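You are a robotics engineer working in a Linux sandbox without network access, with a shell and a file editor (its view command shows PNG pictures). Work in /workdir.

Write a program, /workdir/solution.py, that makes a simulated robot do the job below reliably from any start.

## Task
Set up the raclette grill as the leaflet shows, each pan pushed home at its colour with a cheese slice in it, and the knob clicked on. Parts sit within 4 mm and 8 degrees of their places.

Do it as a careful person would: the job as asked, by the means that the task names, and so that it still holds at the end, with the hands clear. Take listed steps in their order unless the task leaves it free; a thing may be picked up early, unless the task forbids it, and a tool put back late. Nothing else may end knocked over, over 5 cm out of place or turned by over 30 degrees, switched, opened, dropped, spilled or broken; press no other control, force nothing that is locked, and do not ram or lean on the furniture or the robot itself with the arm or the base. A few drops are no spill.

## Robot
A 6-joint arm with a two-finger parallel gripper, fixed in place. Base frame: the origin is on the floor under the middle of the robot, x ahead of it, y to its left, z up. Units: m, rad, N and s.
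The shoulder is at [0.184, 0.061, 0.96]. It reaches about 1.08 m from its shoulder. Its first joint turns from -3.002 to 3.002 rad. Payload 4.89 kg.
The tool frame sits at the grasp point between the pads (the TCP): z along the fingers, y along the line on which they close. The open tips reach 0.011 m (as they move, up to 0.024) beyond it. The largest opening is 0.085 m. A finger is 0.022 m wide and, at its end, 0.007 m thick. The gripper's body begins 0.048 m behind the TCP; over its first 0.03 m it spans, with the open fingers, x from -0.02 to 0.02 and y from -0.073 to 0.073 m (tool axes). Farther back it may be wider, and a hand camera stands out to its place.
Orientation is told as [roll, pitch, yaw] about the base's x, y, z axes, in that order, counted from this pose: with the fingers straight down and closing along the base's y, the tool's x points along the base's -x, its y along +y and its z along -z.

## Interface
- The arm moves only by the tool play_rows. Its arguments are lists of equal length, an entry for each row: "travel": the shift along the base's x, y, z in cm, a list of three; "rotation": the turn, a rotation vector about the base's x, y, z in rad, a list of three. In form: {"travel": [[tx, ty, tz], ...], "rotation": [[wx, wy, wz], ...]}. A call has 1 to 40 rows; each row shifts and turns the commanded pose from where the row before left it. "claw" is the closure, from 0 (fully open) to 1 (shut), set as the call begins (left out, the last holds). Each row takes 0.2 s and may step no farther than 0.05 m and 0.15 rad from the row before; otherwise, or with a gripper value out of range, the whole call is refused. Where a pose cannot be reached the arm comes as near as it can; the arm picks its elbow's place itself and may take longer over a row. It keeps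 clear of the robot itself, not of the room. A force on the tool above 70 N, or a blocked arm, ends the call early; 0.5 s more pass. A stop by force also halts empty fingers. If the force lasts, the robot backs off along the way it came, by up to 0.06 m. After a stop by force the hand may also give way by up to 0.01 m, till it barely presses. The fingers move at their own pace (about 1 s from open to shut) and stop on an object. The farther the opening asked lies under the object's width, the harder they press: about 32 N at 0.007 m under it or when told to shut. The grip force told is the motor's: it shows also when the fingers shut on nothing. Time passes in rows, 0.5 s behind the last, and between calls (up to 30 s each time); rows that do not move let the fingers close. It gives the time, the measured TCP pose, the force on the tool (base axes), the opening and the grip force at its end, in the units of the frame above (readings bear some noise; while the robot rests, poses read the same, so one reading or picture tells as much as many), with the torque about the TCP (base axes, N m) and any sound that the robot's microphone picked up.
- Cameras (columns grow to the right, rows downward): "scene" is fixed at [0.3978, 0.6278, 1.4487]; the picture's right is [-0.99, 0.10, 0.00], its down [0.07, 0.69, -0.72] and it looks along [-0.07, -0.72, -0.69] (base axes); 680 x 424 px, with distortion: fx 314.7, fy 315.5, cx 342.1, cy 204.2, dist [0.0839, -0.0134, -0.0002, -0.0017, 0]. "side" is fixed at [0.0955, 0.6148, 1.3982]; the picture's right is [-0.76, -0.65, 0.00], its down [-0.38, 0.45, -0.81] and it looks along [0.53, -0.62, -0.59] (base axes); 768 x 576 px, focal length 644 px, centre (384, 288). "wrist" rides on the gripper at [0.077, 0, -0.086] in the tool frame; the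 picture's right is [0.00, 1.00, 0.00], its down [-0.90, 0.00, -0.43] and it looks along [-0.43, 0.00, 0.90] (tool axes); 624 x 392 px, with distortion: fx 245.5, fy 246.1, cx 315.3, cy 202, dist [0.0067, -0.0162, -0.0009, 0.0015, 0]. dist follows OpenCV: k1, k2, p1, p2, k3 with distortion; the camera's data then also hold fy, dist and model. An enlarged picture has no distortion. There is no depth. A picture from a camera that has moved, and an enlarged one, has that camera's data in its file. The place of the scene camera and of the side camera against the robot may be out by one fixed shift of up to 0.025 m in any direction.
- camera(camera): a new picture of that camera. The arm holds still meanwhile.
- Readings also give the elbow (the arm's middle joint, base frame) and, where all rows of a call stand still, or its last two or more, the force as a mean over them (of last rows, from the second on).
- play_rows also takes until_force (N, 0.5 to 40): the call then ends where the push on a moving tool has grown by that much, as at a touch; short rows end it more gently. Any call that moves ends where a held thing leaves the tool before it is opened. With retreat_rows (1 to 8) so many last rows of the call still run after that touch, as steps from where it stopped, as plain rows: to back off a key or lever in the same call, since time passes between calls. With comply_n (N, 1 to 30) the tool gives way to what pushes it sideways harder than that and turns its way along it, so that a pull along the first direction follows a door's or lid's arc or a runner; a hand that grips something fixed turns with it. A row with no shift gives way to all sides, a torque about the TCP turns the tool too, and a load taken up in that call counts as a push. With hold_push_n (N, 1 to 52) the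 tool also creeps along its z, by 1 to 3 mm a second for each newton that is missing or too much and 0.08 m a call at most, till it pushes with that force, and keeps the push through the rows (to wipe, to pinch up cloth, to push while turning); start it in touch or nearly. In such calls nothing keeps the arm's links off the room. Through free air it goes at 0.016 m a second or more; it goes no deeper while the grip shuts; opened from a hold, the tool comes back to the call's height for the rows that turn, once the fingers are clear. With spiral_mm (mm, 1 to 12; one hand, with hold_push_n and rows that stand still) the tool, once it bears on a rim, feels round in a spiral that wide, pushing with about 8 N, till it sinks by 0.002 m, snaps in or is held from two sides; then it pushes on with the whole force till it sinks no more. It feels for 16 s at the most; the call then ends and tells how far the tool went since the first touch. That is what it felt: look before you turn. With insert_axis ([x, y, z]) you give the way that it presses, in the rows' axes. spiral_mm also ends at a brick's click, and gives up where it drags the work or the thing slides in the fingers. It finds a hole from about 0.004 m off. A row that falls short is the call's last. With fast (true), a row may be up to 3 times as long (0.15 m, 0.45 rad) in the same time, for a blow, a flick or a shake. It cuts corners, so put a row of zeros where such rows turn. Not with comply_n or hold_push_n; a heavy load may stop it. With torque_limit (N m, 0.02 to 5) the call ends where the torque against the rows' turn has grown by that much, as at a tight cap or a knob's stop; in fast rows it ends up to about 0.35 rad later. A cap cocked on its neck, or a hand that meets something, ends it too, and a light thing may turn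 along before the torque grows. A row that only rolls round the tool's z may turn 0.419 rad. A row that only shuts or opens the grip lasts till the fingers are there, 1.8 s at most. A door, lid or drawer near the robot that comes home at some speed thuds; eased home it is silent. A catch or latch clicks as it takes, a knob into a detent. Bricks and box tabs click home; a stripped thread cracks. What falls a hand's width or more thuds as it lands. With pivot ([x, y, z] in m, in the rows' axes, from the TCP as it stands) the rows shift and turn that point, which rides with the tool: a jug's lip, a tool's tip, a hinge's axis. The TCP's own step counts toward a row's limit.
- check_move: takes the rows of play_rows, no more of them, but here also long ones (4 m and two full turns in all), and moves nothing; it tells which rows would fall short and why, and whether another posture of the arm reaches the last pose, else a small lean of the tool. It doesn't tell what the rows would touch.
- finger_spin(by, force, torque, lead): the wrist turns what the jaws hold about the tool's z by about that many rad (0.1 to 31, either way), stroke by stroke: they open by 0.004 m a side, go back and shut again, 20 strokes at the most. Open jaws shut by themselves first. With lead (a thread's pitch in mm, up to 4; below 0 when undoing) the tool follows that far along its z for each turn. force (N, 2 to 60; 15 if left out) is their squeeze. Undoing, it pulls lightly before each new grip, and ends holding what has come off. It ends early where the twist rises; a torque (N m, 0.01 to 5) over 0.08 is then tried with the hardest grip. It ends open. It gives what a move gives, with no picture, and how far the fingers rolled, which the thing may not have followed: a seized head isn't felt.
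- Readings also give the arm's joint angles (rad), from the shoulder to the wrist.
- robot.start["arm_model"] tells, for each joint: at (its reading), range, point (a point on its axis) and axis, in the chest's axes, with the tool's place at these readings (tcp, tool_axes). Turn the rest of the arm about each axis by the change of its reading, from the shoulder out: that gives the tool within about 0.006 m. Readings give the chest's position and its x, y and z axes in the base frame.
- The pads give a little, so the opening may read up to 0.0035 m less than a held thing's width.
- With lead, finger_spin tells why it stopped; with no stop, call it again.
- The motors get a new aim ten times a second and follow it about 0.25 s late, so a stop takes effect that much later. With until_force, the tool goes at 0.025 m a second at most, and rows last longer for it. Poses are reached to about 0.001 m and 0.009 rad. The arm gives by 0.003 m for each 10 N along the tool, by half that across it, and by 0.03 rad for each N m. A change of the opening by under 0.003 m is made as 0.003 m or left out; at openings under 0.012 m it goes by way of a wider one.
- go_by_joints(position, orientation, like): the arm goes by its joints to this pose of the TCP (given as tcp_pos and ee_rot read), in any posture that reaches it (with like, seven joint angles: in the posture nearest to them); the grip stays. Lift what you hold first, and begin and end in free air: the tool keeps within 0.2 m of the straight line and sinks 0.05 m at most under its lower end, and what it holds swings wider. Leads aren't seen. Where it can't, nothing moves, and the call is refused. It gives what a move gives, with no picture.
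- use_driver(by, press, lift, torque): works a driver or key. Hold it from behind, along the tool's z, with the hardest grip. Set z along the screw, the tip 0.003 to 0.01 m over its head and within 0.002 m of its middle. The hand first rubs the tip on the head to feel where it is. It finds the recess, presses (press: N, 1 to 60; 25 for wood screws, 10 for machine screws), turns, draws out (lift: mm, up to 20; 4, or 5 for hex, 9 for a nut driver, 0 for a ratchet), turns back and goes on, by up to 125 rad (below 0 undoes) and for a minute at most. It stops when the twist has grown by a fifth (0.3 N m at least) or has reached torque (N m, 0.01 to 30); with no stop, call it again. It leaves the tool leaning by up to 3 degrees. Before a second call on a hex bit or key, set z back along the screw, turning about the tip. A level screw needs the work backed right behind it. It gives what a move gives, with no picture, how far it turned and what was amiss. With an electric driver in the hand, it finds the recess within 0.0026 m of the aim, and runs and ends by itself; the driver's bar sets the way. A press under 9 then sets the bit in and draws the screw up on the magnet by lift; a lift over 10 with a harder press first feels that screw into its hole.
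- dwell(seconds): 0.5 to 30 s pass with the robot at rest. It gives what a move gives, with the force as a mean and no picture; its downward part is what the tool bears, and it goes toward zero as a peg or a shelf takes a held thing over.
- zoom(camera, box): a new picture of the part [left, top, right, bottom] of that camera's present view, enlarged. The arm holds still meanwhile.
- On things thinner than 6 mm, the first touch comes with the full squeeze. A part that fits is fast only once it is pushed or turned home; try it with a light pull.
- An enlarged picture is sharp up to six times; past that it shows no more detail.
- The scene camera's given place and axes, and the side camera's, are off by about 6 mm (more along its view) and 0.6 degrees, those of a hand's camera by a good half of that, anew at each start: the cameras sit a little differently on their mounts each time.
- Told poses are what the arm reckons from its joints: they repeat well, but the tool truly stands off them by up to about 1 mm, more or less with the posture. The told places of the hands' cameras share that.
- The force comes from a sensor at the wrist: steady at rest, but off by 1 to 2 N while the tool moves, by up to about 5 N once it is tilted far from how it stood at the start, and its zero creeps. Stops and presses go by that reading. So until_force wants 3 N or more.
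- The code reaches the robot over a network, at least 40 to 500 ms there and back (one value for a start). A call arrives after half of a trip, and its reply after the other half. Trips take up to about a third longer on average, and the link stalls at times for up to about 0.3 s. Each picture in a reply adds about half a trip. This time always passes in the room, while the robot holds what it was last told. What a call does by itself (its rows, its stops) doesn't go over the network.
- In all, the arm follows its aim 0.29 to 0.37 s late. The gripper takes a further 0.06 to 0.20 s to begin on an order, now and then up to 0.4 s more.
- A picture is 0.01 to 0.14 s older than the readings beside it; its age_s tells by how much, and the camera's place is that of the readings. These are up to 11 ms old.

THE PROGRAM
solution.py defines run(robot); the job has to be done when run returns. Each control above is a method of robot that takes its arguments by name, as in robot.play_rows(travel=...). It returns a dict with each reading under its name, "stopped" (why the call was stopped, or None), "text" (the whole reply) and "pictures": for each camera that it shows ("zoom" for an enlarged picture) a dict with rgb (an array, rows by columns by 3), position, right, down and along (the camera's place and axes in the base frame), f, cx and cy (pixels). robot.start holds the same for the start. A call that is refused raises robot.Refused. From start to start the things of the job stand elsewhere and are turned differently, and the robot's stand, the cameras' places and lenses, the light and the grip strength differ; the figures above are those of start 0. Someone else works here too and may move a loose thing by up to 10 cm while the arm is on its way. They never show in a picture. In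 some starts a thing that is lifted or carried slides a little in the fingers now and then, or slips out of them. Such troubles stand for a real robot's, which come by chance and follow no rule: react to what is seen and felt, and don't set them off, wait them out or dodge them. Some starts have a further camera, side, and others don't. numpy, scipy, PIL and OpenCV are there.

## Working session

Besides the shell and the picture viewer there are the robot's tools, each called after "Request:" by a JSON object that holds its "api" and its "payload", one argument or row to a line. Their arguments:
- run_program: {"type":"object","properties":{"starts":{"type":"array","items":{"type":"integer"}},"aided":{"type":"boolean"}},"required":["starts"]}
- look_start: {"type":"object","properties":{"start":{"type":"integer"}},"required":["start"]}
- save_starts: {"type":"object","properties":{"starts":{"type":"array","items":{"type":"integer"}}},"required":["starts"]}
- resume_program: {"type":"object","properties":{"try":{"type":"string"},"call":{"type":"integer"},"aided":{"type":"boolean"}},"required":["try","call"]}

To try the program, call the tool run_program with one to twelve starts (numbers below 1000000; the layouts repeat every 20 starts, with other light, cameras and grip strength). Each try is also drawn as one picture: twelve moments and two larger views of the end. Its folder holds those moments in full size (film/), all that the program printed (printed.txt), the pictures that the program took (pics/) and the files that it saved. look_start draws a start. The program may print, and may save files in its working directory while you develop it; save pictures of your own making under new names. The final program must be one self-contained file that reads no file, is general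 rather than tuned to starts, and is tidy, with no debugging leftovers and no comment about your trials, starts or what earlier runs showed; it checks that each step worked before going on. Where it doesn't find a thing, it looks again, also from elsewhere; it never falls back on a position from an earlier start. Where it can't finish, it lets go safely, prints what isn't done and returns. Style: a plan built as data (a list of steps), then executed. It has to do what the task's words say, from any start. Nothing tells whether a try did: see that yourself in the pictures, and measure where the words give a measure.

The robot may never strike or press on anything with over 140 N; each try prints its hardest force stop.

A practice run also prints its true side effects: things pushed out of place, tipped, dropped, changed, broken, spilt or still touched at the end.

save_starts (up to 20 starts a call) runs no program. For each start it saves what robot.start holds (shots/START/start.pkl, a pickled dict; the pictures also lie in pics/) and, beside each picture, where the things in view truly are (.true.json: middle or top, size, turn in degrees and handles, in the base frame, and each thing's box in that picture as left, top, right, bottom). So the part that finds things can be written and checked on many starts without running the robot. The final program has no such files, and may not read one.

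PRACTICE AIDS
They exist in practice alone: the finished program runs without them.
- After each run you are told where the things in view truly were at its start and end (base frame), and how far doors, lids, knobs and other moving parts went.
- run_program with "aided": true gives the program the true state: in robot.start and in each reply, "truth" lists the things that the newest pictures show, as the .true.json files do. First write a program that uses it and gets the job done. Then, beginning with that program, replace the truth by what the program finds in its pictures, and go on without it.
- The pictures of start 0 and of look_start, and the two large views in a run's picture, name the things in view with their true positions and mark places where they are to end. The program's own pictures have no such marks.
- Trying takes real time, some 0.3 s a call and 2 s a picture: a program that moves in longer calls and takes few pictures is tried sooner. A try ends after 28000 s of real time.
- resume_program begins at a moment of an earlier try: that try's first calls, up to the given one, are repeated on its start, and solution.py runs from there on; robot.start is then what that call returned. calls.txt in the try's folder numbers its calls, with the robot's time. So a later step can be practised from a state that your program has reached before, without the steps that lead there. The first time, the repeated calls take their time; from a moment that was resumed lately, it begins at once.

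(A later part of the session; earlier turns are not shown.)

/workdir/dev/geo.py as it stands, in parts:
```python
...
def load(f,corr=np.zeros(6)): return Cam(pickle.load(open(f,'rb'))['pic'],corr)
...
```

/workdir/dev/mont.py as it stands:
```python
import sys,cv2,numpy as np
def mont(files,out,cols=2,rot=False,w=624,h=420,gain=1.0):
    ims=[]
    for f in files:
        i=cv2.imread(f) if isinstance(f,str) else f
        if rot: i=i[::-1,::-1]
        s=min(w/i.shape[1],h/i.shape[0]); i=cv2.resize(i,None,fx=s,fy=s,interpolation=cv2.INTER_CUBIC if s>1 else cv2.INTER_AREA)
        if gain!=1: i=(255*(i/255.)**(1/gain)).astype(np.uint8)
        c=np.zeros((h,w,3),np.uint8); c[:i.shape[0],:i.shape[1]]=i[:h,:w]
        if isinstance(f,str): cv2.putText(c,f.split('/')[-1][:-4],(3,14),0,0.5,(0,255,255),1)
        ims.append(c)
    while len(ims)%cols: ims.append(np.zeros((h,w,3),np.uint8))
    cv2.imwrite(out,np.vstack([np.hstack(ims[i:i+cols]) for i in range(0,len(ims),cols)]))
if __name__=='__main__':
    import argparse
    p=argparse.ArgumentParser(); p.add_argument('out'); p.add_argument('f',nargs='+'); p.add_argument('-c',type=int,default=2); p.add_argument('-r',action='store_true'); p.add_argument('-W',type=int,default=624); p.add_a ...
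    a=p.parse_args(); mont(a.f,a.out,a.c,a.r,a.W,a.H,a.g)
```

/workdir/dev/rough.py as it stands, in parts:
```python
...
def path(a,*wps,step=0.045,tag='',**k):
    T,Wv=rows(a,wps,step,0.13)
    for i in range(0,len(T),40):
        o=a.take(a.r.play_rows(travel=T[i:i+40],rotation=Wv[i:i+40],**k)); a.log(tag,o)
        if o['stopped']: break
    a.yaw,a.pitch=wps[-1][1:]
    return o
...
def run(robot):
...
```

Request:
{"api": "run_program", "payload": {
  "starts": [1,2,3,4,5,6],
  "aided": true
}}

```text
start 1: the program ran to its end; ended at 347 s after 217 calls; force stops 0; side effects: none; picture: runs/012_start1/film.png
truly, at the start (base frame, m): raclette grill middle [0.468, 0.044, 0.784], turned -88.0 degrees; red raclette pan middle [0.379, 0.325, 0.755], turned 0.0 degrees; yellow raclette pan middle [0.458, 0.325, 0.755], turned 0.0 degrees; green raclette pan middle [0.537, 0.325, 0.755], turned 0.0 degrees; blue raclette pan middle [0.616, 0.325, 0.755], turned 0.0 degrees; raclette slice middle [0.393, 0.447, 0.771], turned -90.0 degrees; raclette slice middle [0.603, 0.447, 0.771], turned -90.0 degrees; raclette slice middle [0.463, 0.447, 0.771], turned -90.0 degrees; raclette slice middle [0.533, 0.447, 0.771], turned -90.0 degrees; ribbed plate middle [0.548, -0.25, 0.76], turned -90.0 degrees; pancake plate middle [0.411, -0.25, 0.76], turned -90.0 degrees; cheese scraper middle [0.562, -0.373, 0.802], turned -90.0 degrees; cheese scraper middle [0.506, -0.373, 0.802], turned -90.0 degrees; cheese scraper middle [0.45, -0.373, 0.802], turned -90.0 degrees; cheese scraper middle [0.394, -0.373, 0.802], turned -90.0 degrees; heat knob middle [0.623, -0.37, 0.756], turned -90.0 degrees
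truly, at the end (base frame, m): raclette grill middle [0.468, 0.044, 0.784], turned -88.0 degrees; red raclette pan middle [0.429, 0.146, 0.769], turned -88.0 degrees; yellow raclette pan middle [0.43, 0.077, 0.769], turned -88.0 degrees; green raclette pan middle [0.433, 0.007, 0.769], turned -88.0 degrees; blue raclette pan middle [0.436, -0.061, 0.769], turned -88.0 degrees; raclette slice middle [0.463, 0.147, 0.768], turned 92.0 degrees; raclette slice middle [0.469, -0.059, 0.768], turned 92.0 degrees; raclette slice middle [0.462, 0.079, 0.768], turned 93.0 degrees; raclette slice middle [0.465, 0.01, 0.768], turned 92.0 degrees; ribbed plate middle [0.466, 0.113, 0.831], turned -88.0 degrees; pancake plate middle [0.471, -0.026, 0.828], turned -88.0 degrees; cheese scraper middle [0.421, 0.197, 0.836], turned 2.0 degrees; cheese scraper middle [0.448, 0.198, 0.836], turned 2.0 degrees; cheese scraper middle [0.476, 0.199, 0.836], turned 2.0 degrees; cheese scraper middle [0.503, 0.2, 0.836], turned 2.0 degrees; heat knob middle [0.459, -0.111, 0.829], turned -45.0 degrees

start 2: the program ran to its end; ended at 282 s after 217 calls; force stops 0; side effects: none; picture: runs/012_start2/film.png
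truly, at the start (base frame, m): raclette grill middle [0.481, 0.147, 0.784], turned -89.0 degrees; red raclette pan middle [0.379, 0.425, 0.755], turned 0.0 degrees; yellow raclette pan middle [0.458, 0.425, 0.755], turned 0.0 degrees; green raclette pan middle [0.537, 0.425, 0.755], turned 0.0 degrees; blue raclette pan middle [0.616, 0.425, 0.755], turned 0.0 degrees; raclette slice middle [0.393, 0.547, 0.771], turned -90.0 degrees; raclette slice middle [0.603, 0.547, 0.771], turned -90.0 degrees; raclette slice middle [0.463, 0.547, 0.771], turned -90.0 degrees; raclette slice middle [0.533, 0.547, 0.771], turned -90.0 degrees; ribbed plate middle [0.548, -0.15, 0.76], turned -90.0 degrees; pancake plate middle [0.411, -0.15, 0.76], turned -90.0 degrees; cheese scraper middle [0.562, -0.273, 0.802], turned -90.0 degrees; cheese scraper middle [0.506, -0.273, 0.802], turned -90.0 degrees; cheese scraper middle [0.45, -0.273, 0.802], turned -90.0 degrees; cheese scraper middle [0.394, -0.273, 0.802], turned -90.0 degrees; heat knob middle [0.623, -0.27, 0.756], turned -90.0 degrees
truly, at the end (base frame, m): raclette grill middle [0.481, 0.147, 0.784], turned -89.0 degrees; red raclette pan middle [0.442, 0.251, 0.769], turned -89.0 degrees; yellow raclette pan middle [0.445, 0.182, 0.769], turned -89.0 degrees; green raclette pan middle [0.446, 0.112, 0.769], turned -89.0 degrees; blue raclette pan middle [0.447, 0.043, 0.769], turned -89.0 degrees; raclette slice middle [0.476, 0.252, 0.768], turned 91.0 degrees; raclette slice middle [0.479, 0.044, 0.768], turned 91.0 degrees; raclette slice middle [0.479, 0.182, 0.768], turned 91.0 degrees; raclette slice middle [0.48, 0.112, 0.768], turned 91.0 degrees; ribbed plate middle [0.48, 0.216, 0.828], turned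 -89.0 degrees; pancake plate middle [0.484, 0.078, 0.831], turned -89.0 degrees; cheese scraper middle [0.438, 0.301, 0.836], turned 1.0 degrees; cheese scraper middle [0.465, 0.301, 0.836], turned 1.0 degrees; cheese scraper middle [0.492, 0.302, 0.836], turned 1.0 degrees; cheese scraper middle [0.518, 0.302, 0.836], turned 1.0 degrees; heat knob middle [0.469, -0.009, 0.829], turned -47.0 degrees

start 3: the program ran to its end; ended at 270 s after 217 calls; force stops 0; side effects: none; picture: runs/012_start3/film.png
truly, at the start (base frame, m): raclette grill middle [0.503, 0.04, 0.784], turned -90.0 degrees; red raclette pan middle [0.38, 0.325, 0.755], turned 0.0 degrees; yellow raclette pan middle [0.459, 0.325, 0.755], turned 0.0 degrees; green raclette pan middle [0.538, 0.325, 0.755], turned 0.0 degrees; blue raclette pan middle [0.617, 0.324, 0.755], turned 0.0 degrees; raclette slice middle [0.393, 0.447, 0.771], turned -90.0 degrees; raclette slice middle [0.603, 0.447, 0.771], turned -90.0 degrees; raclette slice middle [0.463, 0.447, 0.771], turned -90.0 degrees; raclette slice middle [0.533, 0.447, 0.771], turned -90.0 degrees; ribbed plate middle [0.548, -0.25, 0.76], turned -90.0 degrees; pancake plate middle [0.409, -0.234, 0.76], turned -176.0 degrees; cheese scraper middle [0.562, -0.373, 0.802], turned -90.0 degrees; cheese scraper middle [0.506, -0.373, 0.802], turned -90.0 degrees; cheese scraper middle [0.45, -0.373, 0.802], turned -90.0 degrees; cheese scraper middle [0.393, -0.373, 0.802], turned -90.0 degrees; heat knob middle [0.623, -0.37, 0.756], turned -90.0 degrees
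truly, at the end (base frame, m): raclette grill middle [0.505, 0.04, 0.784], turned -90.0 degrees; red raclette pan middle [0.378, 0.143, 0.749], turned -90.0 degrees; yellow raclette pan middle [0.467, 0.075, 0.769], turned -89.0 degrees; green raclette pan middle [0.378, 0.006, 0.749], turned -90.0 degrees; blue raclette pan middle [0.468, -0.063, 0.769], turned -90.0 degrees; raclette slice middle [0.41, 0.143, 0.748], turned 91.0 degrees; raclette slice middle [0.5, -0.063, 0.768], turned 90.0 degrees; raclette slice middle [0.5, 0.075, 0.768], turned 90.0 degrees; raclette slice middle [0.412, 0.005, 0.748], turned 90.0 degrees; ribbed plate middle [0.504, 0.109, 0.831], turned -90.0 degrees; pancake plate middle [0.502, -0.03, 0.831], turned -90.0 degrees; cheese scraper middle [0.465, 0.196, 0.836], turned 0.0 degrees; cheese scraper middle [0.492, 0.194, 0.836], turned 0.0 degrees; cheese scraper middle [0.519, 0.194, 0.836], turned 0.0 degrees; cheese scraper middle [0.546, 0.195, 0.836], turned 0.0 degrees; heat knob middle [0.49, -0.148, 0.75], turned 82.0 degrees

start 4: the program ran to its end; ended at 267 s after 217 calls; force stops 0; side effects: none; picture: runs/012_start4/film.png
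truly, at the start (base frame, m): raclette grill middle [0.617, 0.047, 0.784], turned -85.0 degrees; red raclette pan middle [0.529, 0.325, 0.755], turned 0.0 degrees; yellow raclette pan middle [0.608, 0.325, 0.755], turned 0.0 degrees; green raclette pan middle [0.687, 0.325, 0.755], turned 0.0 degrees; blue raclette pan middle [0.766, 0.325, 0.755], turned 0.0 degrees; raclette slice middle [0.543, 0.447, 0.771], turned -90.0 degrees; raclette slice middle [0.753, 0.447, 0.771], turned -90.0 degrees; raclette slice middle [0.613, 0.447, 0.771], turned -90.0 degrees; raclette slice middle [0.683, 0.447, 0.771], turned -90.0 degrees; ribbed plate middle [0.716, -0.288, 0.76], turned 11.0 degrees; pancake plate middle [0.558, -0.261, 0.76], turned -89.0 degrees; cheese scraper middle [0.712, -0.38, 0.802], turned -89.0 degrees; cheese scraper middle [0.656, -0.381, 0.802], turned -89.0 degrees; cheese scraper middle [0.6, -0.383, 0.802], turned -89.0 degrees; cheese scraper middle [0.544, -0.384, 0.802], turned -89.0 degrees; heat knob middle [0.773, -0.375, 0.756], turned -89.0 degrees
truly, at the end (base frame, m): raclette grill middle [0.619, 0.048, 0.784], turned -85.0 degrees; red raclette pan middle [0.573, 0.148, 0.769], turned -85.0 degrees; yellow raclette pan middle [0.489, 0.071, 0.749], turned -85.0 degrees; green raclette pan middle [0.584, 0.01, 0.769], turned -85.0 degrees; blue raclette pan middle [0.502, -0.068, 0.749], turned -85.0 degrees; raclette slice middle [0.606, 0.151, 0.768], turned 95.0 degrees; raclette slice middle [0.538, -0.063, 0.748], turned 95.0 degrees; raclette slice middle [0.524, 0.074, 0.748], turned 94.0 degrees; raclette slice middle [0.618, 0.013, 0.768], turned 95.0 degrees; ribbed plate middle [0.611, 0.116, 0.833], turned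 -85.0 degrees; pancake plate middle [0.623, -0.021, 0.831], turned -85.0 degrees; cheese scraper middle [0.564, 0.198, 0.836], turned 5.0 degrees; cheese scraper middle [0.591, 0.2, 0.836], turned 5.0 degrees; cheese scraper middle [0.617, 0.203, 0.836], turned 5.0 degrees; cheese scraper middle [0.716, 0.223, 0.743], turned -93.0 degrees; heat knob middle [0.618, -0.108, 0.829], turned -41.0 degrees

start 5: the program ran to its end; ended at 310 s after 217 calls; force stops 0; side effects: none; picture: runs/012_start5/film.png
truly, at the start (base frame, m): raclette grill middle [0.647, 0.099, 0.784], turned -90.0 degrees; red raclette pan middle [0.529, 0.375, 0.755], turned 0.0 degrees; yellow raclette pan middle [0.608, 0.375, 0.755], turned 0.0 degrees; green raclette pan middle [0.687, 0.375, 0.755], turned 0.0 degrees; blue raclette pan middle [0.766, 0.375, 0.755], turned 0.0 degrees; raclette slice middle [0.543, 0.497, 0.771], turned -90.0 degrees; raclette slice middle [0.753, 0.497, 0.771], turned -90.0 degrees; raclette slice middle [0.613, 0.497, 0.771], turned -90.0 degrees; raclette slice middle [0.683, 0.497, 0.771], turned -90.0 degrees; ribbed plate middle [0.697, -0.2, 0.76], turned -89.0 degrees; pancake plate middle [0.56, -0.202, 0.76], turned -89.0 degrees; cheese scraper middle [0.712, -0.323, 0.802], turned -89.0 degrees; cheese scraper middle [0.656, -0.324, 0.802], turned -89.0 degrees; cheese scraper middle [0.6, -0.324, 0.802], turned -89.0 degrees; cheese scraper middle [0.544, -0.325, 0.802], turned -89.0 degrees; heat knob middle [0.773, -0.32, 0.756], turned -89.0 degrees
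truly, at the end (base frame, m): raclette grill middle [0.647, 0.099, 0.784], turned -90.0 degrees; red raclette pan middle [0.611, 0.202, 0.769], turned -90.0 degrees; yellow raclette pan middle [0.611, 0.134, 0.769], turned -90.0 degrees; green raclette pan middle [0.61, 0.065, 0.769], turned -90.0 degrees; blue raclette pan middle [0.61, -0.004, 0.769], turned -90.0 degrees; raclette slice middle [0.645, 0.202, 0.768], turned 90.0 degrees; raclette slice middle [0.642, -0.003, 0.768], turned 91.0 degrees; raclette slice middle [0.644, 0.134, 0.768], turned 91.0 degrees; raclette slice middle [0.71, 0.5, 0.758], turned -90.0 degrees; ribbed plate middle [0.647, 0.168, 0.83], turned -90.0 degrees; pancake plate middle [0.647, 0.029, 0.828], turned -90.0 degrees; cheese scraper middle [0.607, 0.255, 0.836], turned 0.0 degrees; cheese scraper middle [0.635, 0.255, 0.836], turned 0.0 degrees; cheese scraper middle [0.662, 0.254, 0.836], turned 0.0 degrees; cheese scraper middle [0.688, 0.252, 0.836], turned 0.0 degrees; heat knob middle [0.63, -0.056, 0.83], turned -57.0 degrees

start 6: the program crashed; ended at 293 s after 202 calls; force stops 0; side effects: none; picture: runs/012_start6/film.png
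truly, at the start (base frame, m): raclette grill middle [0.676, 0.043, 0.784], turned -89.0 degrees; red raclette pan middle [0.58, 0.325, 0.755], turned 0.0 degrees; yellow raclette pan middle [0.659, 0.324, 0.755], turned 0.0 degrees; green raclette pan middle [0.738, 0.324, 0.755], turned 0.0 degrees; blue raclette pan middle [0.817, 0.324, 0.755], turned 0.0 degrees; raclette slice middle [0.593, 0.447, 0.771], turned -90.0 degrees; raclette slice middle [0.803, 0.447, 0.771], turned -90.0 degrees; raclette slice middle [0.663, 0.447, 0.771], turned -90.0 degrees; raclette slice middle [0.733, 0.447, 0.771], turned -90.0 degrees; ribbed plate middle [0.748, -0.25, 0.76], turned -90.0 degrees; pancake plate middle [0.611, -0.25, 0.76], turned -90.0 degrees; cheese scraper middle [0.762, -0.373, 0.802], turned -90.0 degrees; cheese scraper middle [0.706, -0.373, 0.802], turned -90.0 degrees; cheese scraper middle [0.65, -0.373, 0.802], turned -90.0 degrees; cheese scraper middle [0.594, -0.373, 0.802], turned -90.0 degrees; heat knob middle [0.823, -0.37, 0.756], turned -90.0 degrees
truly, at the end (base frame, m): raclette grill middle [0.681, 0.043, 0.784], turned -89.0 degrees; red raclette pan middle [0.64, 0.145, 0.769], turned -88.0 degrees; yellow raclette pan middle [0.55, 0.076, 0.749], turned -89.0 degrees; green raclette pan middle [0.553, 0.006, 0.749], turned -89.0 degrees; blue raclette pan middle [0.556, -0.061, 0.749], turned -89.0 degrees; raclette slice middle [0.674, 0.146, 0.768], turned 92.0 degrees; raclette slice middle [0.589, -0.06, 0.748], turned 91.0 degrees; raclette slice middle [0.583, 0.076, 0.748], turned 91.0 degrees; raclette slice middle [0.586, 0.007, 0.748], turned 91.0 degrees; ribbed plate middle [0.676, 0.112, 0.833], turned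 -89.0 degrees; pancake plate middle [0.678, -0.027, 0.831], turned -89.0 degrees; cheese scraper middle [0.76, -0.374, 0.802], turned -90.0 degrees; cheese scraper middle [0.762, -0.126, 0.749], turned 36.0 degrees; cheese scraper middle [0.691, 0.197, 0.836], turned 1.0 degrees; cheese scraper middle [0.717, 0.199, 0.836], turned 1.0 degrees; heat knob middle [0.661, -0.113, 0.834], turned -52.0 degrees
h as was asked; the commanded pose now lies on the row's line, as far along as the tool got"]
grip 0.02 277.0 [0.6868, 0.1981, 0.9351] [0.004, 0.005, 0.018] F [0.3, 0.2, 0.0] [-0.02, 0.03, 0.0] op 0.02 0.1  ['mean force: [0.24, 0.17, 0.01]']
up 278.2 [0.6868, 0.198, 0.9557] [-0.002, -0.002, 0.018] F [0.7, -0.5, -0.6] [0.08, 0.1, -0.02] op 0.02 0.1  
up 279.4 [0.6868, 0.1979, 0.9505] [-0.002, -0.002, 0.018] F [0.3, 0.7, -0.3] [-0.1, 0.03, -0.01] op 0.02 0.2  
hover 283.2 [0.7059, -0.3734, 0.951] [0.002, 0.005, -1.576] F [0.3, 0.1, 0.1] [-0.03, 0.06, 0.0] op 0.0248 0.2  
  SEE c2h cheese scraper [0.704, -0.373, 0.802] -90.0 1 tool [ -0.4  -2.2 149. ]
down 285.2 [0.7042, -0.3727, 0.8624] [0.0, 0.0, -1.569] F [0.2, -0.1, -0.2] [0.01, 0.02, 0.01] op 0.0248 0.1  
grip 0 287.0 [0.7041, -0.3725, 0.8622] [0.004, 0.0, -1.569] F [1.1, 0.0, -0.1] [-0.01, -0.02, 0.01] op 0.0067 34.9  ['mean force: [0.67, -0.02, -0.26]']
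  SEE c2g cheese scraper [0.705, -0.373, 0.802] -90.0 1 tool [-0.5  0.7 60.2]
lift 289.1 [0.7044, -0.3729, 0.9923] [-0.009, -0.001, -1.569] F [-0.5, 0.8, -0.6] [-0.1, -0.06, -0.02] op 0.0067 34.6  
  SEE c2l cheese scraper [0.704, -0.374, 0.932] -90.0 0 tool [-1.   0.1 60.3]
carry 292.2 [0.6772, -0.0244, 0.9913] [0.002, -0.007, -0.604] F [0.6, 0.0, -0.2] [0.02, 0.08, -0.02] op 0.0 28.6 stopped in row 9: the held thing left the tool; the commanded pose is now the measured one ['heard: thud', 'stopped in row 9: the held thing left the tool; the commanded pose is now the measured one']
  SEE c2o cheese scraper [0.691, 0.197, 0.836] 1.0 2 tool [115.5 189.8 154.9]
Traceback (most recent call last):
  File "solution.py", line 142, in run
    path(a,(q-U*0.002,gy,0),step=0.005,until_force=4,tag='set'); a.grip(0.02); path(a,(q+U*0.06,gy,0),tag='up')
    ~~~~^^^^^^^^^^^^^^^^^^^^^^^^^^^^^^^^^^^^^^^^^^^^^^^^^^^^^^^
  File "solution.py", line 70, in path
    o=a.take(a.r.play_rows(travel=T[i:i+40],rotation=Wv[i:i+40],**k)); a.log(tag,o)
             ~~~~~~~~~~~~~^^^^^^^^^^^^^^^^^^^^^^^^^^^^^^^^^^^^^^^^^^
Refused: row 1 steps farther than a row can; nothing moved
```

```bash
cd /workdir && cat > dev/summ.py <<'EOF'
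import sys,re
import numpy as np
for d in sys.argv[1:]:
    print('==',d); L=[l for l in open(d+'/printed.txt').read().split('\n') if l.strip()]
    ref=None
    for i,l in enumerate(L):
        m=re.match(r'\s+SEE (\w+?)([glo]) (.*?) (\[.*?\]) (\S+) (\S+) tool \[(.*)\]',l)
        if m:
            t=np.array([float(x) for x in m.group(7).split()])
            if m.group(2)=='g': ref=t; tl=m.group(6)
            elif ref is not None and np.abs(t-ref).max()>1.9: print('  slide',m.group(1)+m.group(2),np.round(t-ref,1),m.group(5),m.group(6))
        elif re.search('left the tool|heard|MOVED|reach',l): print('  ',re.sub(r'\] \[[^]]*\] op','] op',l)[:150], re.findall("heard: \w+",l))
        elif l.startswith(('in ','press')): print('  ',re.sub(r'\] \[[^]]*\] op','] op',l)[:112])
EOF
python3 dev/summ.py runs/012_start{1,2,3,4,5,6} 2>/dev/null
```

```text
== runs/012_start1
   in 119.9 [0.3823, 0.1445, 0.7882] [0.002, 0.258, 0.032] F [-1.5, -0.2, -1.9] op 0.0161 32.0  
   in 143.9 [0.3844, 0.0748, 0.7892] [0.005, 0.267, 0.044] F [-1.3, 0.1, -1.8] op 0.0161 31.6  
   in 168.8 [0.3853, 0.006, 0.7885] [-0.002, 0.26, 0.031] F [-0.9, 0.2, -2.1] op 0.0161 32.7  
   in 192.7 [0.39, -0.0622, 0.7879] [0.002, 0.265, 0.035] F [-1.5, 0.1, -0.9] op 0.0161 32.0  
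   press 253.0 [0.4589, -0.1115, 0.8427] [0.0, 0.0, -1.54] F [-0.4, 0.2, 1.5] op 0.0275 31.7 stopped in row 14: the force on the tool changed by as much  ['heard: snap']
== runs/012_start2
   grip 0.0475 63.7 [0.592, 0.5465, 0.7993] [0.0, -0.529, 0.003] F [-0.5, -0.7, 0.9] op 0.0475 1.3 stopped in row 1: the held thing left the tool; the co []
   in 94.8 [0.3956, 0.2493, 0.7883] [-0.002, 0.253, 0.017] F [-1.0, 1.1, -0.6] op 0.0158 39.9  
   in 114.7 [0.3988, 0.1808, 0.7894] [0.0, 0.262, 0.011] F [-0.8, 0.1, -0.8] op 0.0158 40.1  
   in 134.8 [0.3994, 0.111, 0.7887] [-0.009, 0.26, 0.013] F [-1.3, 0.6, -0.9] op 0.0158 39.5  
   in 154.7 [0.4005, 0.0426, 0.7892] [-0.002, 0.262, 0.009] F [-1.6, 0.6, -1.0] op 0.0158 39.7  
   press 203.8 [0.4687, -0.008, 0.8425] [0.0, 0.0, -1.55] F [-4.0, 1.5, 3.0] op 0.0277 39.6 stopped in row 13: the force on the tool changed by as much a ['heard: snap']
== runs/012_start3
   in 88.5 [0.3352, 0.1426, 0.7893] [0.002, 0.26, -0.005] F [-0.2, -0.5, -1.8] op 0.016 23.5 stopped in row 3: the 
   in 108.5 [0.4198, 0.0745, 0.7889] [-0.002, 0.26, 0.002] F [-0.5, -0.4, -2.2] op 0.016 22.7  
  slide p2o [-0.5  0.7  4.7] -90.0 4
   in 125.2 [0.3364, 0.006, 0.79] [0.003, 0.258, 0.004] F [0.2, -0.5, -2.1] op 0.016 22.6 stopped in row 3: the for
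   in 145.3 [0.4209, -0.0633, 0.7885] [0.005, 0.26, 0.002] F [-0.2, -0.4, -2.0] op 0.016 22.7  
  slide ko [-0.1 -0.1 -3.6] -53.0 1
   press 194.9 [0.4892, -0.1174, 0.8436] [0.009, -0.012, -1.571] F [-3.8, -3.7, 25.0] op 0.0275 22.7  
  slide c1o [-0.6 -0.5  2.5] 0.0 0
== runs/012_start4
  slide s3o [-0.7  0.5  2. ] -180.0 28
   in 85.5 [0.5241, 0.144, 0.7892] [0.003, 0.26, 0.086] F [-0.9, -0.5, -1.6] op 0.0161 34.1  
   in 100.8 [0.4464, 0.0665, 0.7901] [0.003, 0.26, 0.091] F [-1.0, -0.5, -1.8] op 0.0161 35.2 stopped in row 2: the
   in 119.2 [0.5367, 0.0059, 0.7889] [0.0, 0.259, 0.089] F [-0.6, -0.3, -1.9] op 0.0161 34.7  
  slide p3o [-1.  -0.8  4. ] -85.0 4
   in 134.6 [0.4595, -0.0712, 0.7906] [-0.004, 0.258, 0.087] F [-0.5, -0.2, -1.6] op 0.0161 34.9 stopped in row 2: 
   press 191.8 [0.618, -0.1084, 0.8427] [0.002, 0.0, -1.482] F [-1.5, 3.3, 21.5] op 0.0276 35.0  ['heard: snap'] ['heard: snap']
== runs/012_start5
   grip 0.0475 49.3 [0.6729, 0.4977, 0.7997] [0.002, -0.524, 0.005] F [1.6, -0.2, 0.0] op 0.0489 0.1 stopped in row 1: the held thing left the tool; the  []
  slide s2l [17.6  2.9 86.4] -90.0 20
  slide s2o [-43.2 -78.7  57. ] -180.0 0
   in 102.7 [0.5651, 0.202, 0.7888] [-0.002, 0.26, -0.004] F [-1.0, -0.2, -0.9] op 0.016 35.2  
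   in 124.5 [0.5645, 0.1331, 0.7889] [0.003, 0.258, 0.005] F [-0.6, -0.7, -1.2] op 0.016 35.7  
   in 145.8 [0.5633, 0.0649, 0.7888] [-0.003, 0.262, 0.0] F [-1.0, 0.3, -0.7] op 0.016 36.1  
   in 167.5 [0.564, -0.0047, 0.788] [0.003, 0.258, 0.0] F [-0.7, 0.2, -1.9] op 0.016 35.9  
   press 225.8 [0.6326, -0.0566, 0.85] [0.0, -0.002, -1.571] F [-0.4, -0.1, 0.1] op 0.0276 35.8 stopped in row 13: 
  slide c3o [ 0.1 -0.7  3. ] 0.0 0
== runs/012_start6
   grip 0.0475 54.2 [0.7224, 0.4467, 0.8004] [-0.002, -0.525, 0.003] F [1.1, -0.5, 0.3] op 0.0481 1.2 stopped in row 1: the held thing left the tool; the []
   in 113.6 [0.5909, 0.1445, 0.7904] [0.0, 0.262, 0.021] F [-0.5, 0.7, -1.2] op 0.0159 34.6  
  slide p1o [-0.5  0.3  2.4] -89.0 2
   in 134.1 [0.5065, 0.0752, 0.7883] [0.0, 0.261, 0.022] F [-0.6, -0.1, -1.1] op 0.0159 34.7 stopped in row 2: the 
  slide p2o [-0.9 -0.4  3.8] -89.0 4
   in 154.6 [0.5102, 0.0058, 0.7896] [-0.003, 0.258, 0.017] F [-0.7, 0.6, -1.7] op 0.0159 34.6 stopped in row 3: th
  slide p3o [-1.2  0.8  2.5] -89.0 3
   in 175.0 [0.5114, -0.0621, 0.7901] [0.0, 0.258, 0.019] F [-0.2, 0.0, -1.6] op 0.0159 34.7 stopped in row 3: the 
   press 232.5 [0.664, -0.1129, 0.8523] [0.004, -0.007, -1.555] F [0.3, 0.0, 0.2] op 0.0278 34.6 stopped in row 12:
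   carry 292.2 [0.6772, -0.0244, 0.9913] [0.002, -0.007, -0.604] F [0.6, 0.0, -0.2] op 0.0 28.6 stopped in row 9: the held thing left the tool; the comma ['heard: thud']
  slide c2o [116.  189.1  94.7] 1.0 2
```

```bash
cd /workdir && for s in 5 2 6; do grep -v '^$' runs/012_start$s/printed.txt | grep -B2 -A6 "0.0475.*left the" | sed -E 's/\] \[[^]]*\] op/] op/' | cut -c1-170; echo; done; grep -h "grip 0.0475" runs/012_start*/printed.txt | sed -E 's/.* op/op/' | cut -c1-30 | tr '\n' ';'; grep -v '^$' runs/012_start4/printed.txt | tail -14 | sed -E 's/\] \[[^]]*\] op/] op/' | cut -c1-170
```

```text
  SEE s2h raclette slice [0.683, 0.497, 0.771] -90.0 90 tool [ 47.4  -0.3 122.2]
down 47.2 [0.6731, 0.4977, 0.8] [0.0, -0.524, 0.005] F [1.7, 0.0, 0.0] op 0.0659 0.0  
grip 0.0475 49.3 [0.6729, 0.4977, 0.7997] [0.002, -0.524, 0.005] F [1.6, -0.2, 0.0] op 0.0489 0.1 stopped in row 1: the held thing left the tool; the commanded pose is no
  SEE s2g raclette slice [0.683, 0.498, 0.771] -90.0 90 tool [ 5.6  0.2 29.9]
lift 51.4 [0.6721, 0.497, 0.8704] [0.0, -0.522, -0.003] F [1.1, -0.2, -0.6] op 0.0472 0.0  
  SEE s2l raclette slice [0.71, 0.5, 0.758] -90.0 20 tool [ 23.2   3.1 116.3]
over 55.8 [0.6875, 0.3891, 0.8468] [0.0, 0.607, -1.573] F [0.4, -0.3, 0.6] op 0.0472 0.1  
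  SEE s2o raclette slice [0.609, 0.408, 0.754] -180.0 0 tool [-37.6 -78.5  86.9]
  SEE s2p green raclette pan [0.688, 0.375, 0.755] 0.0 0 tool [-63.9   0.5  67.4]

  SEE s3h raclette slice [0.603, 0.547, 0.771] -90.0 90 tool [ 4.730e+01 -1.000e-01  1.222e+02]
down 61.8 [0.5921, 0.5466, 0.7993] [0.0, -0.529, 0.002] F [-0.6, -0.7, 1.1] op 0.0659 0.0  
grip 0.0475 63.7 [0.592, 0.5465, 0.7993] [0.0, -0.529, 0.003] F [-0.5, -0.7, 0.9] op 0.0475 1.3 stopped in row 1: the held thing left the tool; the commanded pose is now 
  SEE s3g raclette slice [0.603, 0.547, 0.771] -90.0 90 tool [ 4.8  0.5 30. ]
lift 65.0 [0.592, 0.5467, 0.8703] [0.0, -0.529, 0.003] F [-0.8, -1.1, -0.2] op 0.0475 0.9  
  SEE s3l raclette slice [0.603, 0.548, 0.842] -90.0 90 tool [ 4.8  1.3 30. ]
over 69.2 [0.6169, 0.4385, 0.8467] [-0.009, 0.615, -1.578] F [-0.8, 0.0, -0.8] op 0.0475 0.9  
  SEE s3o raclette slice [0.617, 0.46, 0.825] 180.0 25 tool [ 5.   0.2 30.1]
  SEE s3p blue raclette pan [0.616, 0.425, 0.755] 0.0 0 tool [-63.9  -0.2  67.1]

  SEE s2h raclette slice [0.733, 0.447, 0.771] -90.0 90 tool [ 48.3  -0.6 121.2]
down 52.1 [0.7225, 0.4469, 0.8002] [-0.002, -0.525, -0.005] F [0.7, 0.0, 0.3] op 0.0659 0.0  
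grip 0.0475 54.2 [0.7224, 0.4467, 0.8004] [-0.002, -0.525, 0.003] F [1.1, -0.5, 0.3] op 0.0481 1.2 stopped in row 1: the held thing left the tool; the commanded pose is n
  SEE s2g raclette slice [0.734, 0.447, 0.771] -90.0 90 tool [ 4.7  0.3 31.3]
lift 56.1 [0.7224, 0.4465, 0.87] [-0.002, -0.525, 0.003] F [1.4, 0.3, -0.1] op 0.0477 1.6  
  SEE s2l raclette slice [0.734, 0.447, 0.841] -90.0 90 tool [ 4.5  0.5 30.9]
over 60.9 [0.737, 0.3392, 0.848] [0.002, 0.611, -1.569] F [0.4, -0.5, -1.1] op 0.0477 0.7  
  SEE s2o raclette slice [0.737, 0.361, 0.825] 180.0 25 tool [ 4.7 -0.  31.3]
  SEE s2p green raclette pan [0.738, 0.324, 0.755] 0.0 0 tool [-65.8   0.8  67.5]

op 0.0475 1.3  ['mean force: [;op 0.048 1.4  ['mean force: [0;op 0.0473 0.9  ['mean force: [;op 0.0469 1.0  ['mean force: [;op 0.0475 0.9  ['mean force: [;op 0.0479 0.6  ['mean force: [;op 0.0479 1.3  ['mean force: [;op 0.0475 1.3 stopped in row 1;op 0.0477 1.2  ['mean force: [;op 0.0483 1.2  ['mean force: [;op 0.0474 1.2  ['mean force: [;op 0.0474 0.7  ['mean force: [;op 0.0476 1.0  ['mean force: [;op 0.0481 1.0  ['mean force: [;op 0.0481 1.2  ['mean force: [;op 0.0465 1.2  ['mean force: [;op 0.0476 0.8  ['mean force: [;op 0.048 1.2  ['mean force: [1;op 0.0489 0.1 stopped in row 1;op 0.0476 0.7  ['mean force: [;op 0.0477 0.8  ['mean force: [;op 0.0481 1.4  ['mean force: [;op 0.0481 1.2 stopped in row 1;op 0.0481 1.6  ['mean force: [;up 248.7 [0.5906, 0.1993, 0.9562] [-0.004, 0.002, 0.089] F [-0.2, 0.2, -1.1] op 0.02 0.0  
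up 249.5 [0.5903, 0.1991, 0.9495] [0.004, 0.0, 0.08] F [-0.4, 0.0, -0.6] op 0.02 0.1  
hover 253.2 [0.7113, -0.3807, 0.952] [-0.005, 0.005, -1.567] F [-0.2, -0.1, -0.7] op 0.0248 0.0  
  SEE c3h cheese scraper [0.71, -0.38, 0.802] -89.0 1 tool [ -0.   -0.5 150. ]
down 254.5 [0.7102, -0.3794, 0.8626] [0.005, -0.003, -1.555] F [0.0, 0.3, 0.1] op 0.0248 0.1  
grip 0 256.0 [0.7104, -0.3795, 0.8624] [0.005, -0.003, -1.555] F [0.0, 0.2, 0.0] op 0.0071 35.3  ['mean force: [0.01, -0.03, -0.1]']
  SEE c3g cheese scraper [0.71, -0.38, 0.802] -89.0 0 tool [-0.3 -0.7 60.4]
lift 257.3 [0.7103, -0.3796, 0.9916] [-0.003, 0.002, -1.555] F [-0.2, -0.4, -1.2] op 0.0069 34.5  
  SEE c3l cheese scraper [0.71, -0.38, 0.931] -89.0 0 tool [-0.5 -0.1 60.6]
carry 261.1 [0.5633, 0.1978, 0.9474] [0.002, 0.002, 0.087] F [-0.6, 0.2, -0.6] op 0.0069 34.9  
  SEE c3o cheese scraper [0.564, 0.198, 0.887] 5.0 0 tool [-0.8  0.  60.4]
set 264.2 [0.5633, 0.1977, 0.8963] [-0.004, -0.007, 0.087] F [0.3, 0.1, 0.3] op 0.0069 34.8 stopped in row 11: the force on the tool changed by as much as was asked; the 
grip 0.02 265.5 [0.5633, 0.1977, 0.8963] [-0.004, -0.007, 0.087] F [-0.2, 0.2, 0.0] op 0.02 0.2  ['mean force: [-0.01, -0.09, -0.01]']
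up 266.5 [0.5627, 0.1974, 0.9557] [0.002, 0.0, 0.087] F [-0.3, 0.1, -1.0] op 0.02 0.0  
```

```bash
cd /workdir
d=runs/004_start0; ls $d/*.png | tr '\n' ' '; python3 dev/mont.py v/a.png $d/g_a_z0.png $d/g_b_z0.png $d/g_c_z0.png $d/g_d_z0.png $d/g_e_z0.png $d/midr_z0.png runs/003_start0/frontz0.png runs/003_start0/frontz1.png $d/plate_z0.png -c 3 -W 560 -H 360 -g 1.2
```

```text
runs/004_start0/film.png runs/004_start0/g_a.png runs/004_start0/g_a2.png runs/004_start0/g_a2_z0.png runs/004_start0/g_a_z0.png runs/004_start0/g_b.png runs/004_start0/g_b2.png runs/004_start0/g_b2_z0.png runs/004_start0/g_b_z0.png runs/004_start0/g_c.png runs/004_start0/g_c_z0.png runs/004_start0/g_d.png runs/004_start0/g_d_z0.png runs/004_start0/g_e.png runs/004_start0/g_e_z0.png runs/004_start0/hand.png runs/004_start0/hs.png runs/004_start0/hs2.png runs/004_start0/knob.png runs/004_start0/knob_z0.png runs/004_start0/knobb.png runs/004_start0/knobb_z0.png runs/004_start0/midr.png runs/004_start0/midr_z0.png runs/004_start0/pan.png runs/004_start0/pan_z0.png runs/004_start0/panb.png runs/004_start0/panb_z0.png runs/004_start0/plate.png runs/004_start0/plate_z0.png runs/004_start0/scr.png runs/004_start0/scr_z0.png runs/004_start0/scrb.png runs/004_start0/scrb_z0.png runs/004_start0/shaft.png runs/004_start0/shaft_z0.png runs/004_start0/shaft_z1.png runs/004_start0/shaftb.png runs/004_start0/shaftb_z0.png runs/004_start0/shaftb_z1.png runs/004_start0/slice.png runs/004_start0/slice_z0.png runs/004_start0/sliceb.png runs/004_start0/sliceb_z0.png runs/004_start0/slots.png runs/004_start0/slots_z0.png 
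```

View /workdir/v/a.png

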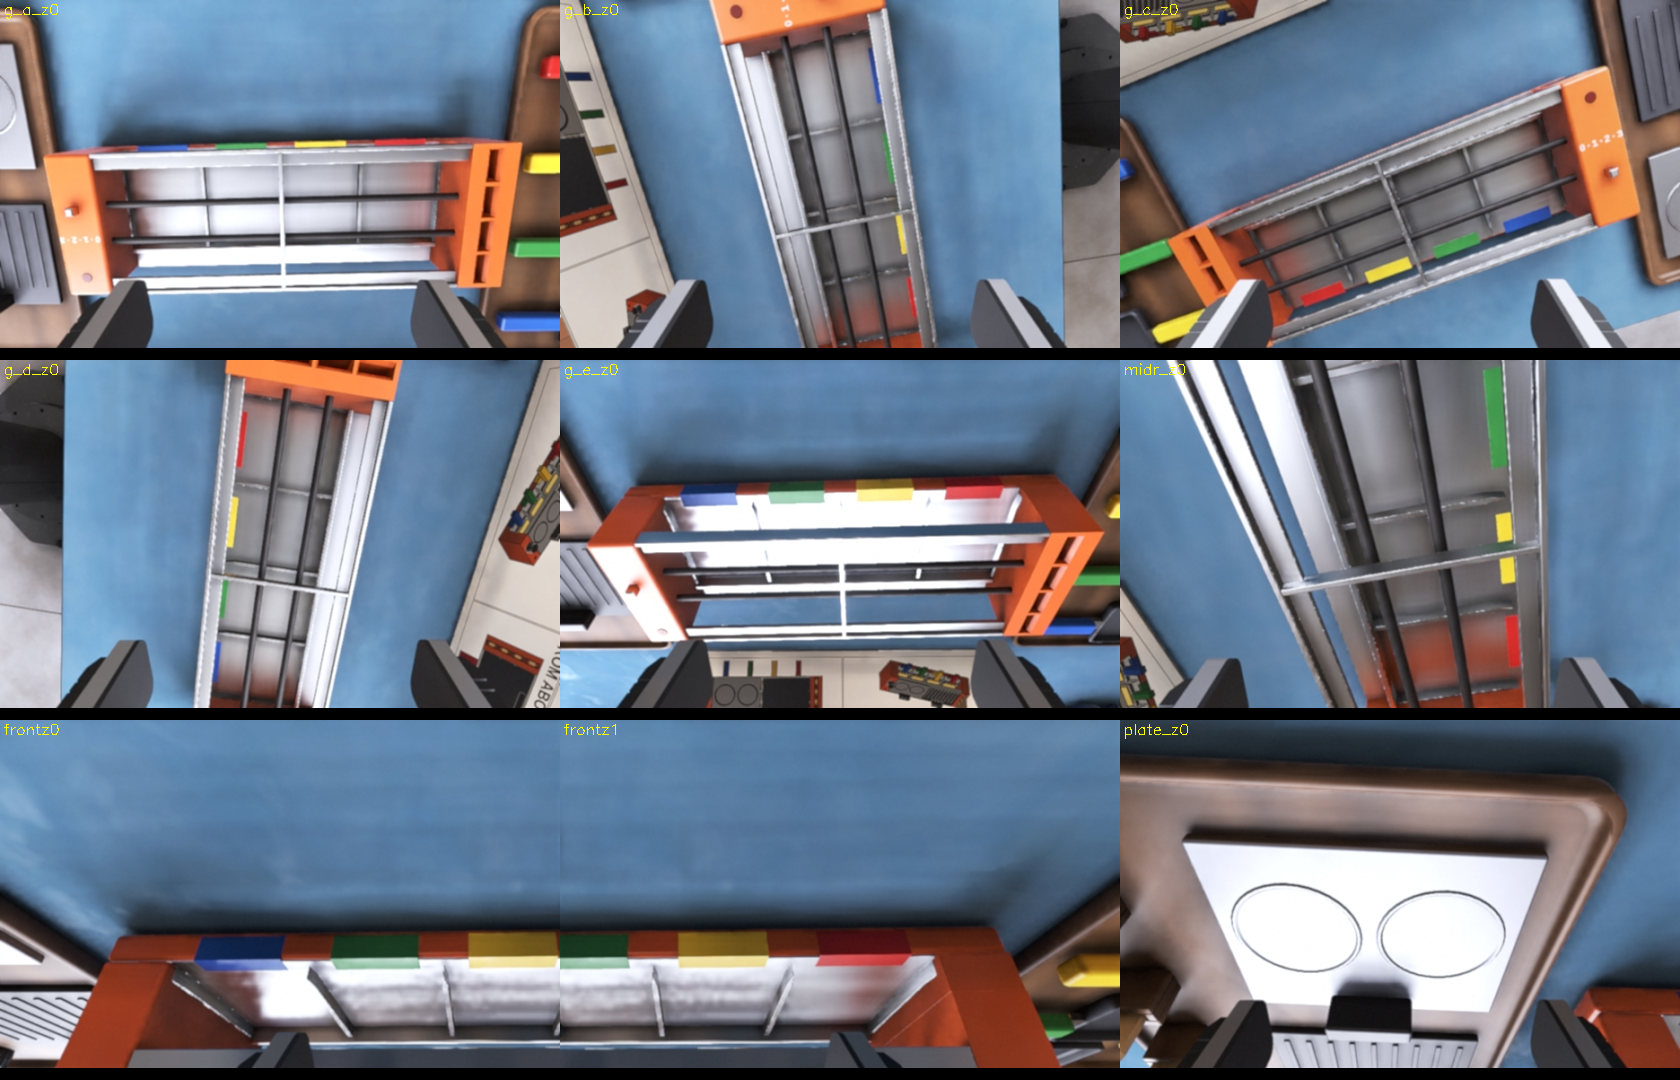

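```bash
mkdir -p /workdir/src && cd /workdir && cat > src/10_geometry.py <<'EOF'
"""Sets up the raclette grill as its leaflet shows.

Every part is found by fitting its outline in pictures of the wrist camera, looked at again in
the fingers, eased into its place under a force guard, and checked there by picture.
Lengths are in mm and angles in degrees; a pose is a 4 x 4 matrix.
"""
import itertools
from dataclasses import dataclass, field

import cv2
import numpy as np
from scipy.spatial import ConvexHull
from scipy.spatial.transform import Rotation

inv = np.linalg.inv
norm = np.linalg.norm


# ---------------------------------------------------------------- poses and solids

def shift(x=0.0, y=0.0, z=0.0):
    pose = np.eye(4)
    pose[:3, 3] = x, y, z
    return pose


def turn(x=0.0, y=0.0, z=0.0):
    """The turn by the rotation vector (x, y, z)."""
    pose = np.eye(4)
    pose[:3, :3] = Rotation.from_rotvec([x, y, z], degrees=True).as_matrix()
    return pose


def turn_of(pose):
    return Rotation.from_matrix(pose[:3, :3]).as_rotvec(degrees=True)


def spot(pose):
    return pose[:3, 3]


def moved(pose, points):
    return np.asarray(points, float) @ pose[:3, :3].T + pose[:3, 3]


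def heading(pose):
    return np.degrees(np.arctan2(pose[1, 0], pose[0, 0]))


def slant(direction):
    """The angle between a unit vector and straight up."""
    return np.degrees(np.arccos(np.clip(direction[2], -1, 1)))


class Solid:
    """A convex piece of one colour (None: it only hides and obstructs)."""

    def __init__(self, colour, points):
        hull = ConvexHull(points)
        self.colour = colour
        self.points = hull.points[hull.vertices]
        self.planes = np.unique(hull.equations.round(5), axis=0)
        self.middle = (self.points.min(0) + self.points.max(0)) / 2
        self.radius = norm(self.points - self.middle, axis=1).max()

    def distance(self, points):
        """A lower bound of each point's distance, negative inside."""
        return (points @ self.planes[:, :3].T + self.planes[:, 3]).max(axis=1)

    def hides(self, eye, points, margin, beyond=1.0):
        """Whether the sight lines from eye to points pass through the solid grown by margin."""
        start = self.planes[:, :3] @ eye + self.planes[:, 3] - margin
        rate = (points - eye) @ self.planes[:, :3].T
        crossing = -start / np.where(rate == 0, 1e-9, rate)
        enter = np.where(rate < 0, crossing, 0).max(axis=1)
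        leave = np.where(rate >= 0, crossing, beyond).min(axis=1)
        return enter < leave


def block(colour, xs, ys, zs, corner=0.0, edge=0.0):
    """A box whose upright corners and whose level edges are rounded by these radii."""
    corner = max(corner, edge)
    arc = np.radians(np.linspace(0, 90, 7 if corner > 8 else 3))
    points = []
    for lean in np.radians([0, 45, 90] if edge else [0]):
        reach, rise = corner - edge * (1 - np.cos(lean)), edge * (1 - np.sin(lean))
        for i, j, z in itertools.product((0, 1), (0, 1), (zs[0] + rise, zs[1] - rise)):
            points += [(xs[i] + (2 * i - 1) * (reach * np.cos(a) - corner),
                        ys[j] + (2 * j - 1) * (reach * np.sin(a) - corner), z) for a in arc]
    return Solid(colour, np.array(points))


def about(middle, size):
    return middle - size / 2, middle + size / 2


EOF
cat > src/20_shapes.py <<'EOF'
# ---------------------------------------------------------------- the kit and the hand
# Each part's frame lies under its middle. The grill's x points to its knob, its y to its back.

LANES = (-103.5, -34.5, 34.5, 103.5)
SLOTS = [(-155, y) for y in (40.5, 13.5, -13.5, -40.5)]
SHAFT = (155, -14.5)
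PAN_COLOURS = ("red", "yellow", "green", "blue")
BOWL = 35.5

GRILL = [
    block("orange", (138, 172), (-55.5, 55.5), (4, 79.5), edge=2),
    block("orange", (-172, -138), (-55.5, 55.5), (4, 79.5)),
    block("orange", (-171, 171), (-55.5, 55.5), (4, 18)),
    block(None, (-138, 138), (-55.5, 55.5), (18, 20)),
    block(None, (-138, 138), (-55.5, -44), (66, 77)),
    block(None, (-138, 138), (44, 55.5), (66, 77)),
    block(None, (-138, 138), (33, 55.5), (20, 36)),
    block(None, (-138, 138), about(-15.5, 6), (57, 63)),
    block(None, (-138, 138), about(15.5, 6), (57, 63)),
    block(None, (-1.5, 1.5), (-53, 53), (70, 77)),
    block(None, about(SHAFT[0], 6), about(SHAFT[1], 6), (79.5, 88)),
]


def pan(colour):
    return [block(colour, (-8, 8), (-67, -7), (6, 18), edge=2),
            block("dark", (-31.5, 31.5), (4, 67), (0, 12), corner=6, edge=1),
            block(None, (-6.5, 6.5), (-7, 4), (8, 12))]


def plate(colour):
    return [block(colour, (-67, 67), (-52, 52), (0, 5)),
            block("black", (-22, 22), about(45, 12), (5, 28), edge=1.5)]


SLICE = [block("cheese", (-25, 25), (-25, 25), (0, 8), edge=1)]
KNOB = [block("dark", (-13.5, 13.5), (-13.5, 13.5), (0, 20), corner=13.5, edge=1.5)]
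SCRAPER = [block("wood", (-6, 6), (-3.5, 3.5), (55, 112), edge=1.5),
           block("wood", (-10, 10), (-2, 2), (0, 55))]


def fingertip(opening):
    """How far the fingertips reach beyond the tool frame."""
    return np.sqrt(57.15 ** 2 - (opening / 2 - 6) ** 2) - 33


def hand(opening):
    """The gripper and its camera in the tool frame."""
    tip, half = fingertip(opening), opening / 2
    solids = [block(None, (-38, 38), (-38, 38), (-240, -85), corner=20),
              block(None, (-55, -33), (-25, 25), (-130, -83)),
              block(None, (64, 95), (-25, 25), (-125, -82))]
    for side in (-1, 1):
        def piece(*sections):
            return Solid(None, np.array([(x, side * y, z) for z, width, ys in sections
                                         for x in (-width, width) for y in ys]))
        solids += [piece((tip, 11, (half, half + 6.5)), (tip - 7, 11, (half, half + 13)),
                         (tip - 38, 13.5, (half, half + 16))),
                   piece((tip - 30, 13.5, (half + 3, half + 14)), (tip - 44, 13.5, (half, half + 31)),
                         (-45, 20, (half / 2, half / 5 + 64)), (-100, 20, (0, 66)))]
    return solids


EOF
cat > dev/build.sh <<'EOF'
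#!/bin/bash
cd /workdir && cat src/[0-9]*.py > ${1:-solution.py}
EOF
chmod +x dev/build.sh
cat > src/30_vision.py <<'EOF'
# ---------------------------------------------------------------- seeing

class View:
    """One undistorted picture of the wrist camera, and the hand as it stood."""

    def __init__(self, picture, tool, opening, mount):
        axes = np.array([picture["right"], picture["down"], picture["along"]]).T
        self.told = shift(*1000 * np.array(picture["position"]))
        self.told[:3, :3] = Rotation.from_matrix(axes).as_matrix()
        self.mount, self.tool, self.opening = mount, tool, opening
        self.focal, self.centre = picture["f"], np.array([picture["cx"], picture["cy"]])
        self.rgb = cv2.GaussianBlur(np.float32(picture["rgb"]), (0, 0), 0.8)
        self.size = np.array(self.rgb.shape[1::-1])

    @property
    def camera(self):
        return self.told @ self.mount

    def project(self, points):
        local = moved(inv(self.camera), points)
        return self.centre + self.focal * local[..., :2] / np.maximum(local[..., 2:], 1)
EOF
cat > dev/t.py <<'EOF'
import sys,pickle,glob,importlib.util,subprocess,numpy as np,cv2
subprocess.run(['/workdir/dev/build.sh','/tmp/sol_dev.py'])
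sys.path.insert(0,'/tmp'); sys.path.insert(0,'/workdir/dev')
import sol_dev as S
from sol_dev import *
from mont import mont
np.set_printoptions(precision=2,suppress=True,linewidth=200)
def loadv(f,mount=None):
    d=pickle.load(open(f,'rb')); T=shift(*1000*np.array(d['tcp'])); T[:3,:3]=d['R']; pic=d['pic']
    if 'dist' in pic and np.any(pic['dist']):
        K=np.array([[pic['f'],0,pic['cx']],[0,pic['fy'],pic['cy']],[0,0,1]]); K2=K.copy(); K2[1,1]=pic['f']
        pic=dict(pic,rgb=cv2.undistort(pic['rgb'],K,np.array(pic['dist']),None,K2))
    v=View(pic,T,d['opening']*1000,np.eye(4) if mount is None else mount); v.raw=pic['rgb']; v.name=f; v.truth=d.get('truth'); return v
def draw(v,items,scale=2,g=1.2):
    im=cv2.resize((255*(v.raw[:,:,::-1]/255.)**(1/g)).astype(np.uint8),None,fx=scale,fy=scale,interpolation=cv2.INTER_CUBIC)
    for shape,T,*c in items:
        for s in shape:
            P=moved(T,s.points)
            if moved(inv(v.camera),P)[:,2].min()<5: continue
            h=cv2.convexHull(np.float32((v.project(P)+0.5)*scale-0.5))
            cv2.polylines(im,[np.int32(h*16)],True,c[0] if c else ((0,255,0) if s.colour else (255,0,255)),1,cv2.LINE_AA,4)
    return im
def true_pose(t):
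    n=t['name']; c=1000*np.array(t['centre']); T=shift(*c)@turn(z=t['yaw'])
    if 'slice' in n: return 'slice',SLICE,T@turn(x=t['tilt'])@shift(z=-4)
    T=T@shift(z=-500*t['size'][2])
    if 'grill' in n: return 'grill',GRILL,T
    if 'plate' in n: k=n.split()[0]; return k,plate('iron' if k=='ribbed' else 'steel'),T
    if 'pan' in n: return n.split()[0],pan(n.split()[0]),T
    if 'knob' in n: return 'knob',KNOB,T
    return 'scraper',SCRAPER,T
def corr2T(c): return shift(*1000*c[:3])@turn(*np.degrees(c[3:]))
EOF
cat > /tmp/a.py <<'EOF'
import sys; sys.path.insert(0,'/workdir/dev')
from t import *
M=corr2T(np.load('runs/004_start0/corr.npy')); print(M)
T=pickle.load(open('runs/009_start0/survey.pkl','rb'))['truth']
ims=[]
for n in ('pan_z0','slice_z0','scr_z0','scrb_z0','knob_z0','plate_z0'):
    v=loadv(f'runs/004_start0/{n}.pkl',M); ims.append(draw(v,[true_pose(t)[1:] for t in T]+[(hand(v.opening),v.tool)],1))
mont(ims,'v/a.png',3,w=600,h=392)
EOF
python3 /tmp/a.py
```

```text
[[ 1.   -0.   -0.    0.84]
 [ 0.    1.    0.01  1.62]
 [ 0.   -0.01  1.    1.97]
 [ 0.    0.    0.    1.  ]]Traceback (most recent call last):
  File "/tmp/a.py", line 7, in <module>
    v=loadv(f'runs/004_start0/{n}.pkl',M); ims.append(draw(v,[true_pose(t)[1:] for t in T]+[(hand(v.opening),v.tool)],1))
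  File "/workdir/dev/t.py", line 13, in loadv
    v=View(pic,T,d['opening']*1000,np.eye(4) if mount is None else mount); v.raw=pic['rgb']; v.name=f; v.truth=d.get('truth'); return v
                 ~^^^^^^^^^^^
KeyError: 'opening'
```

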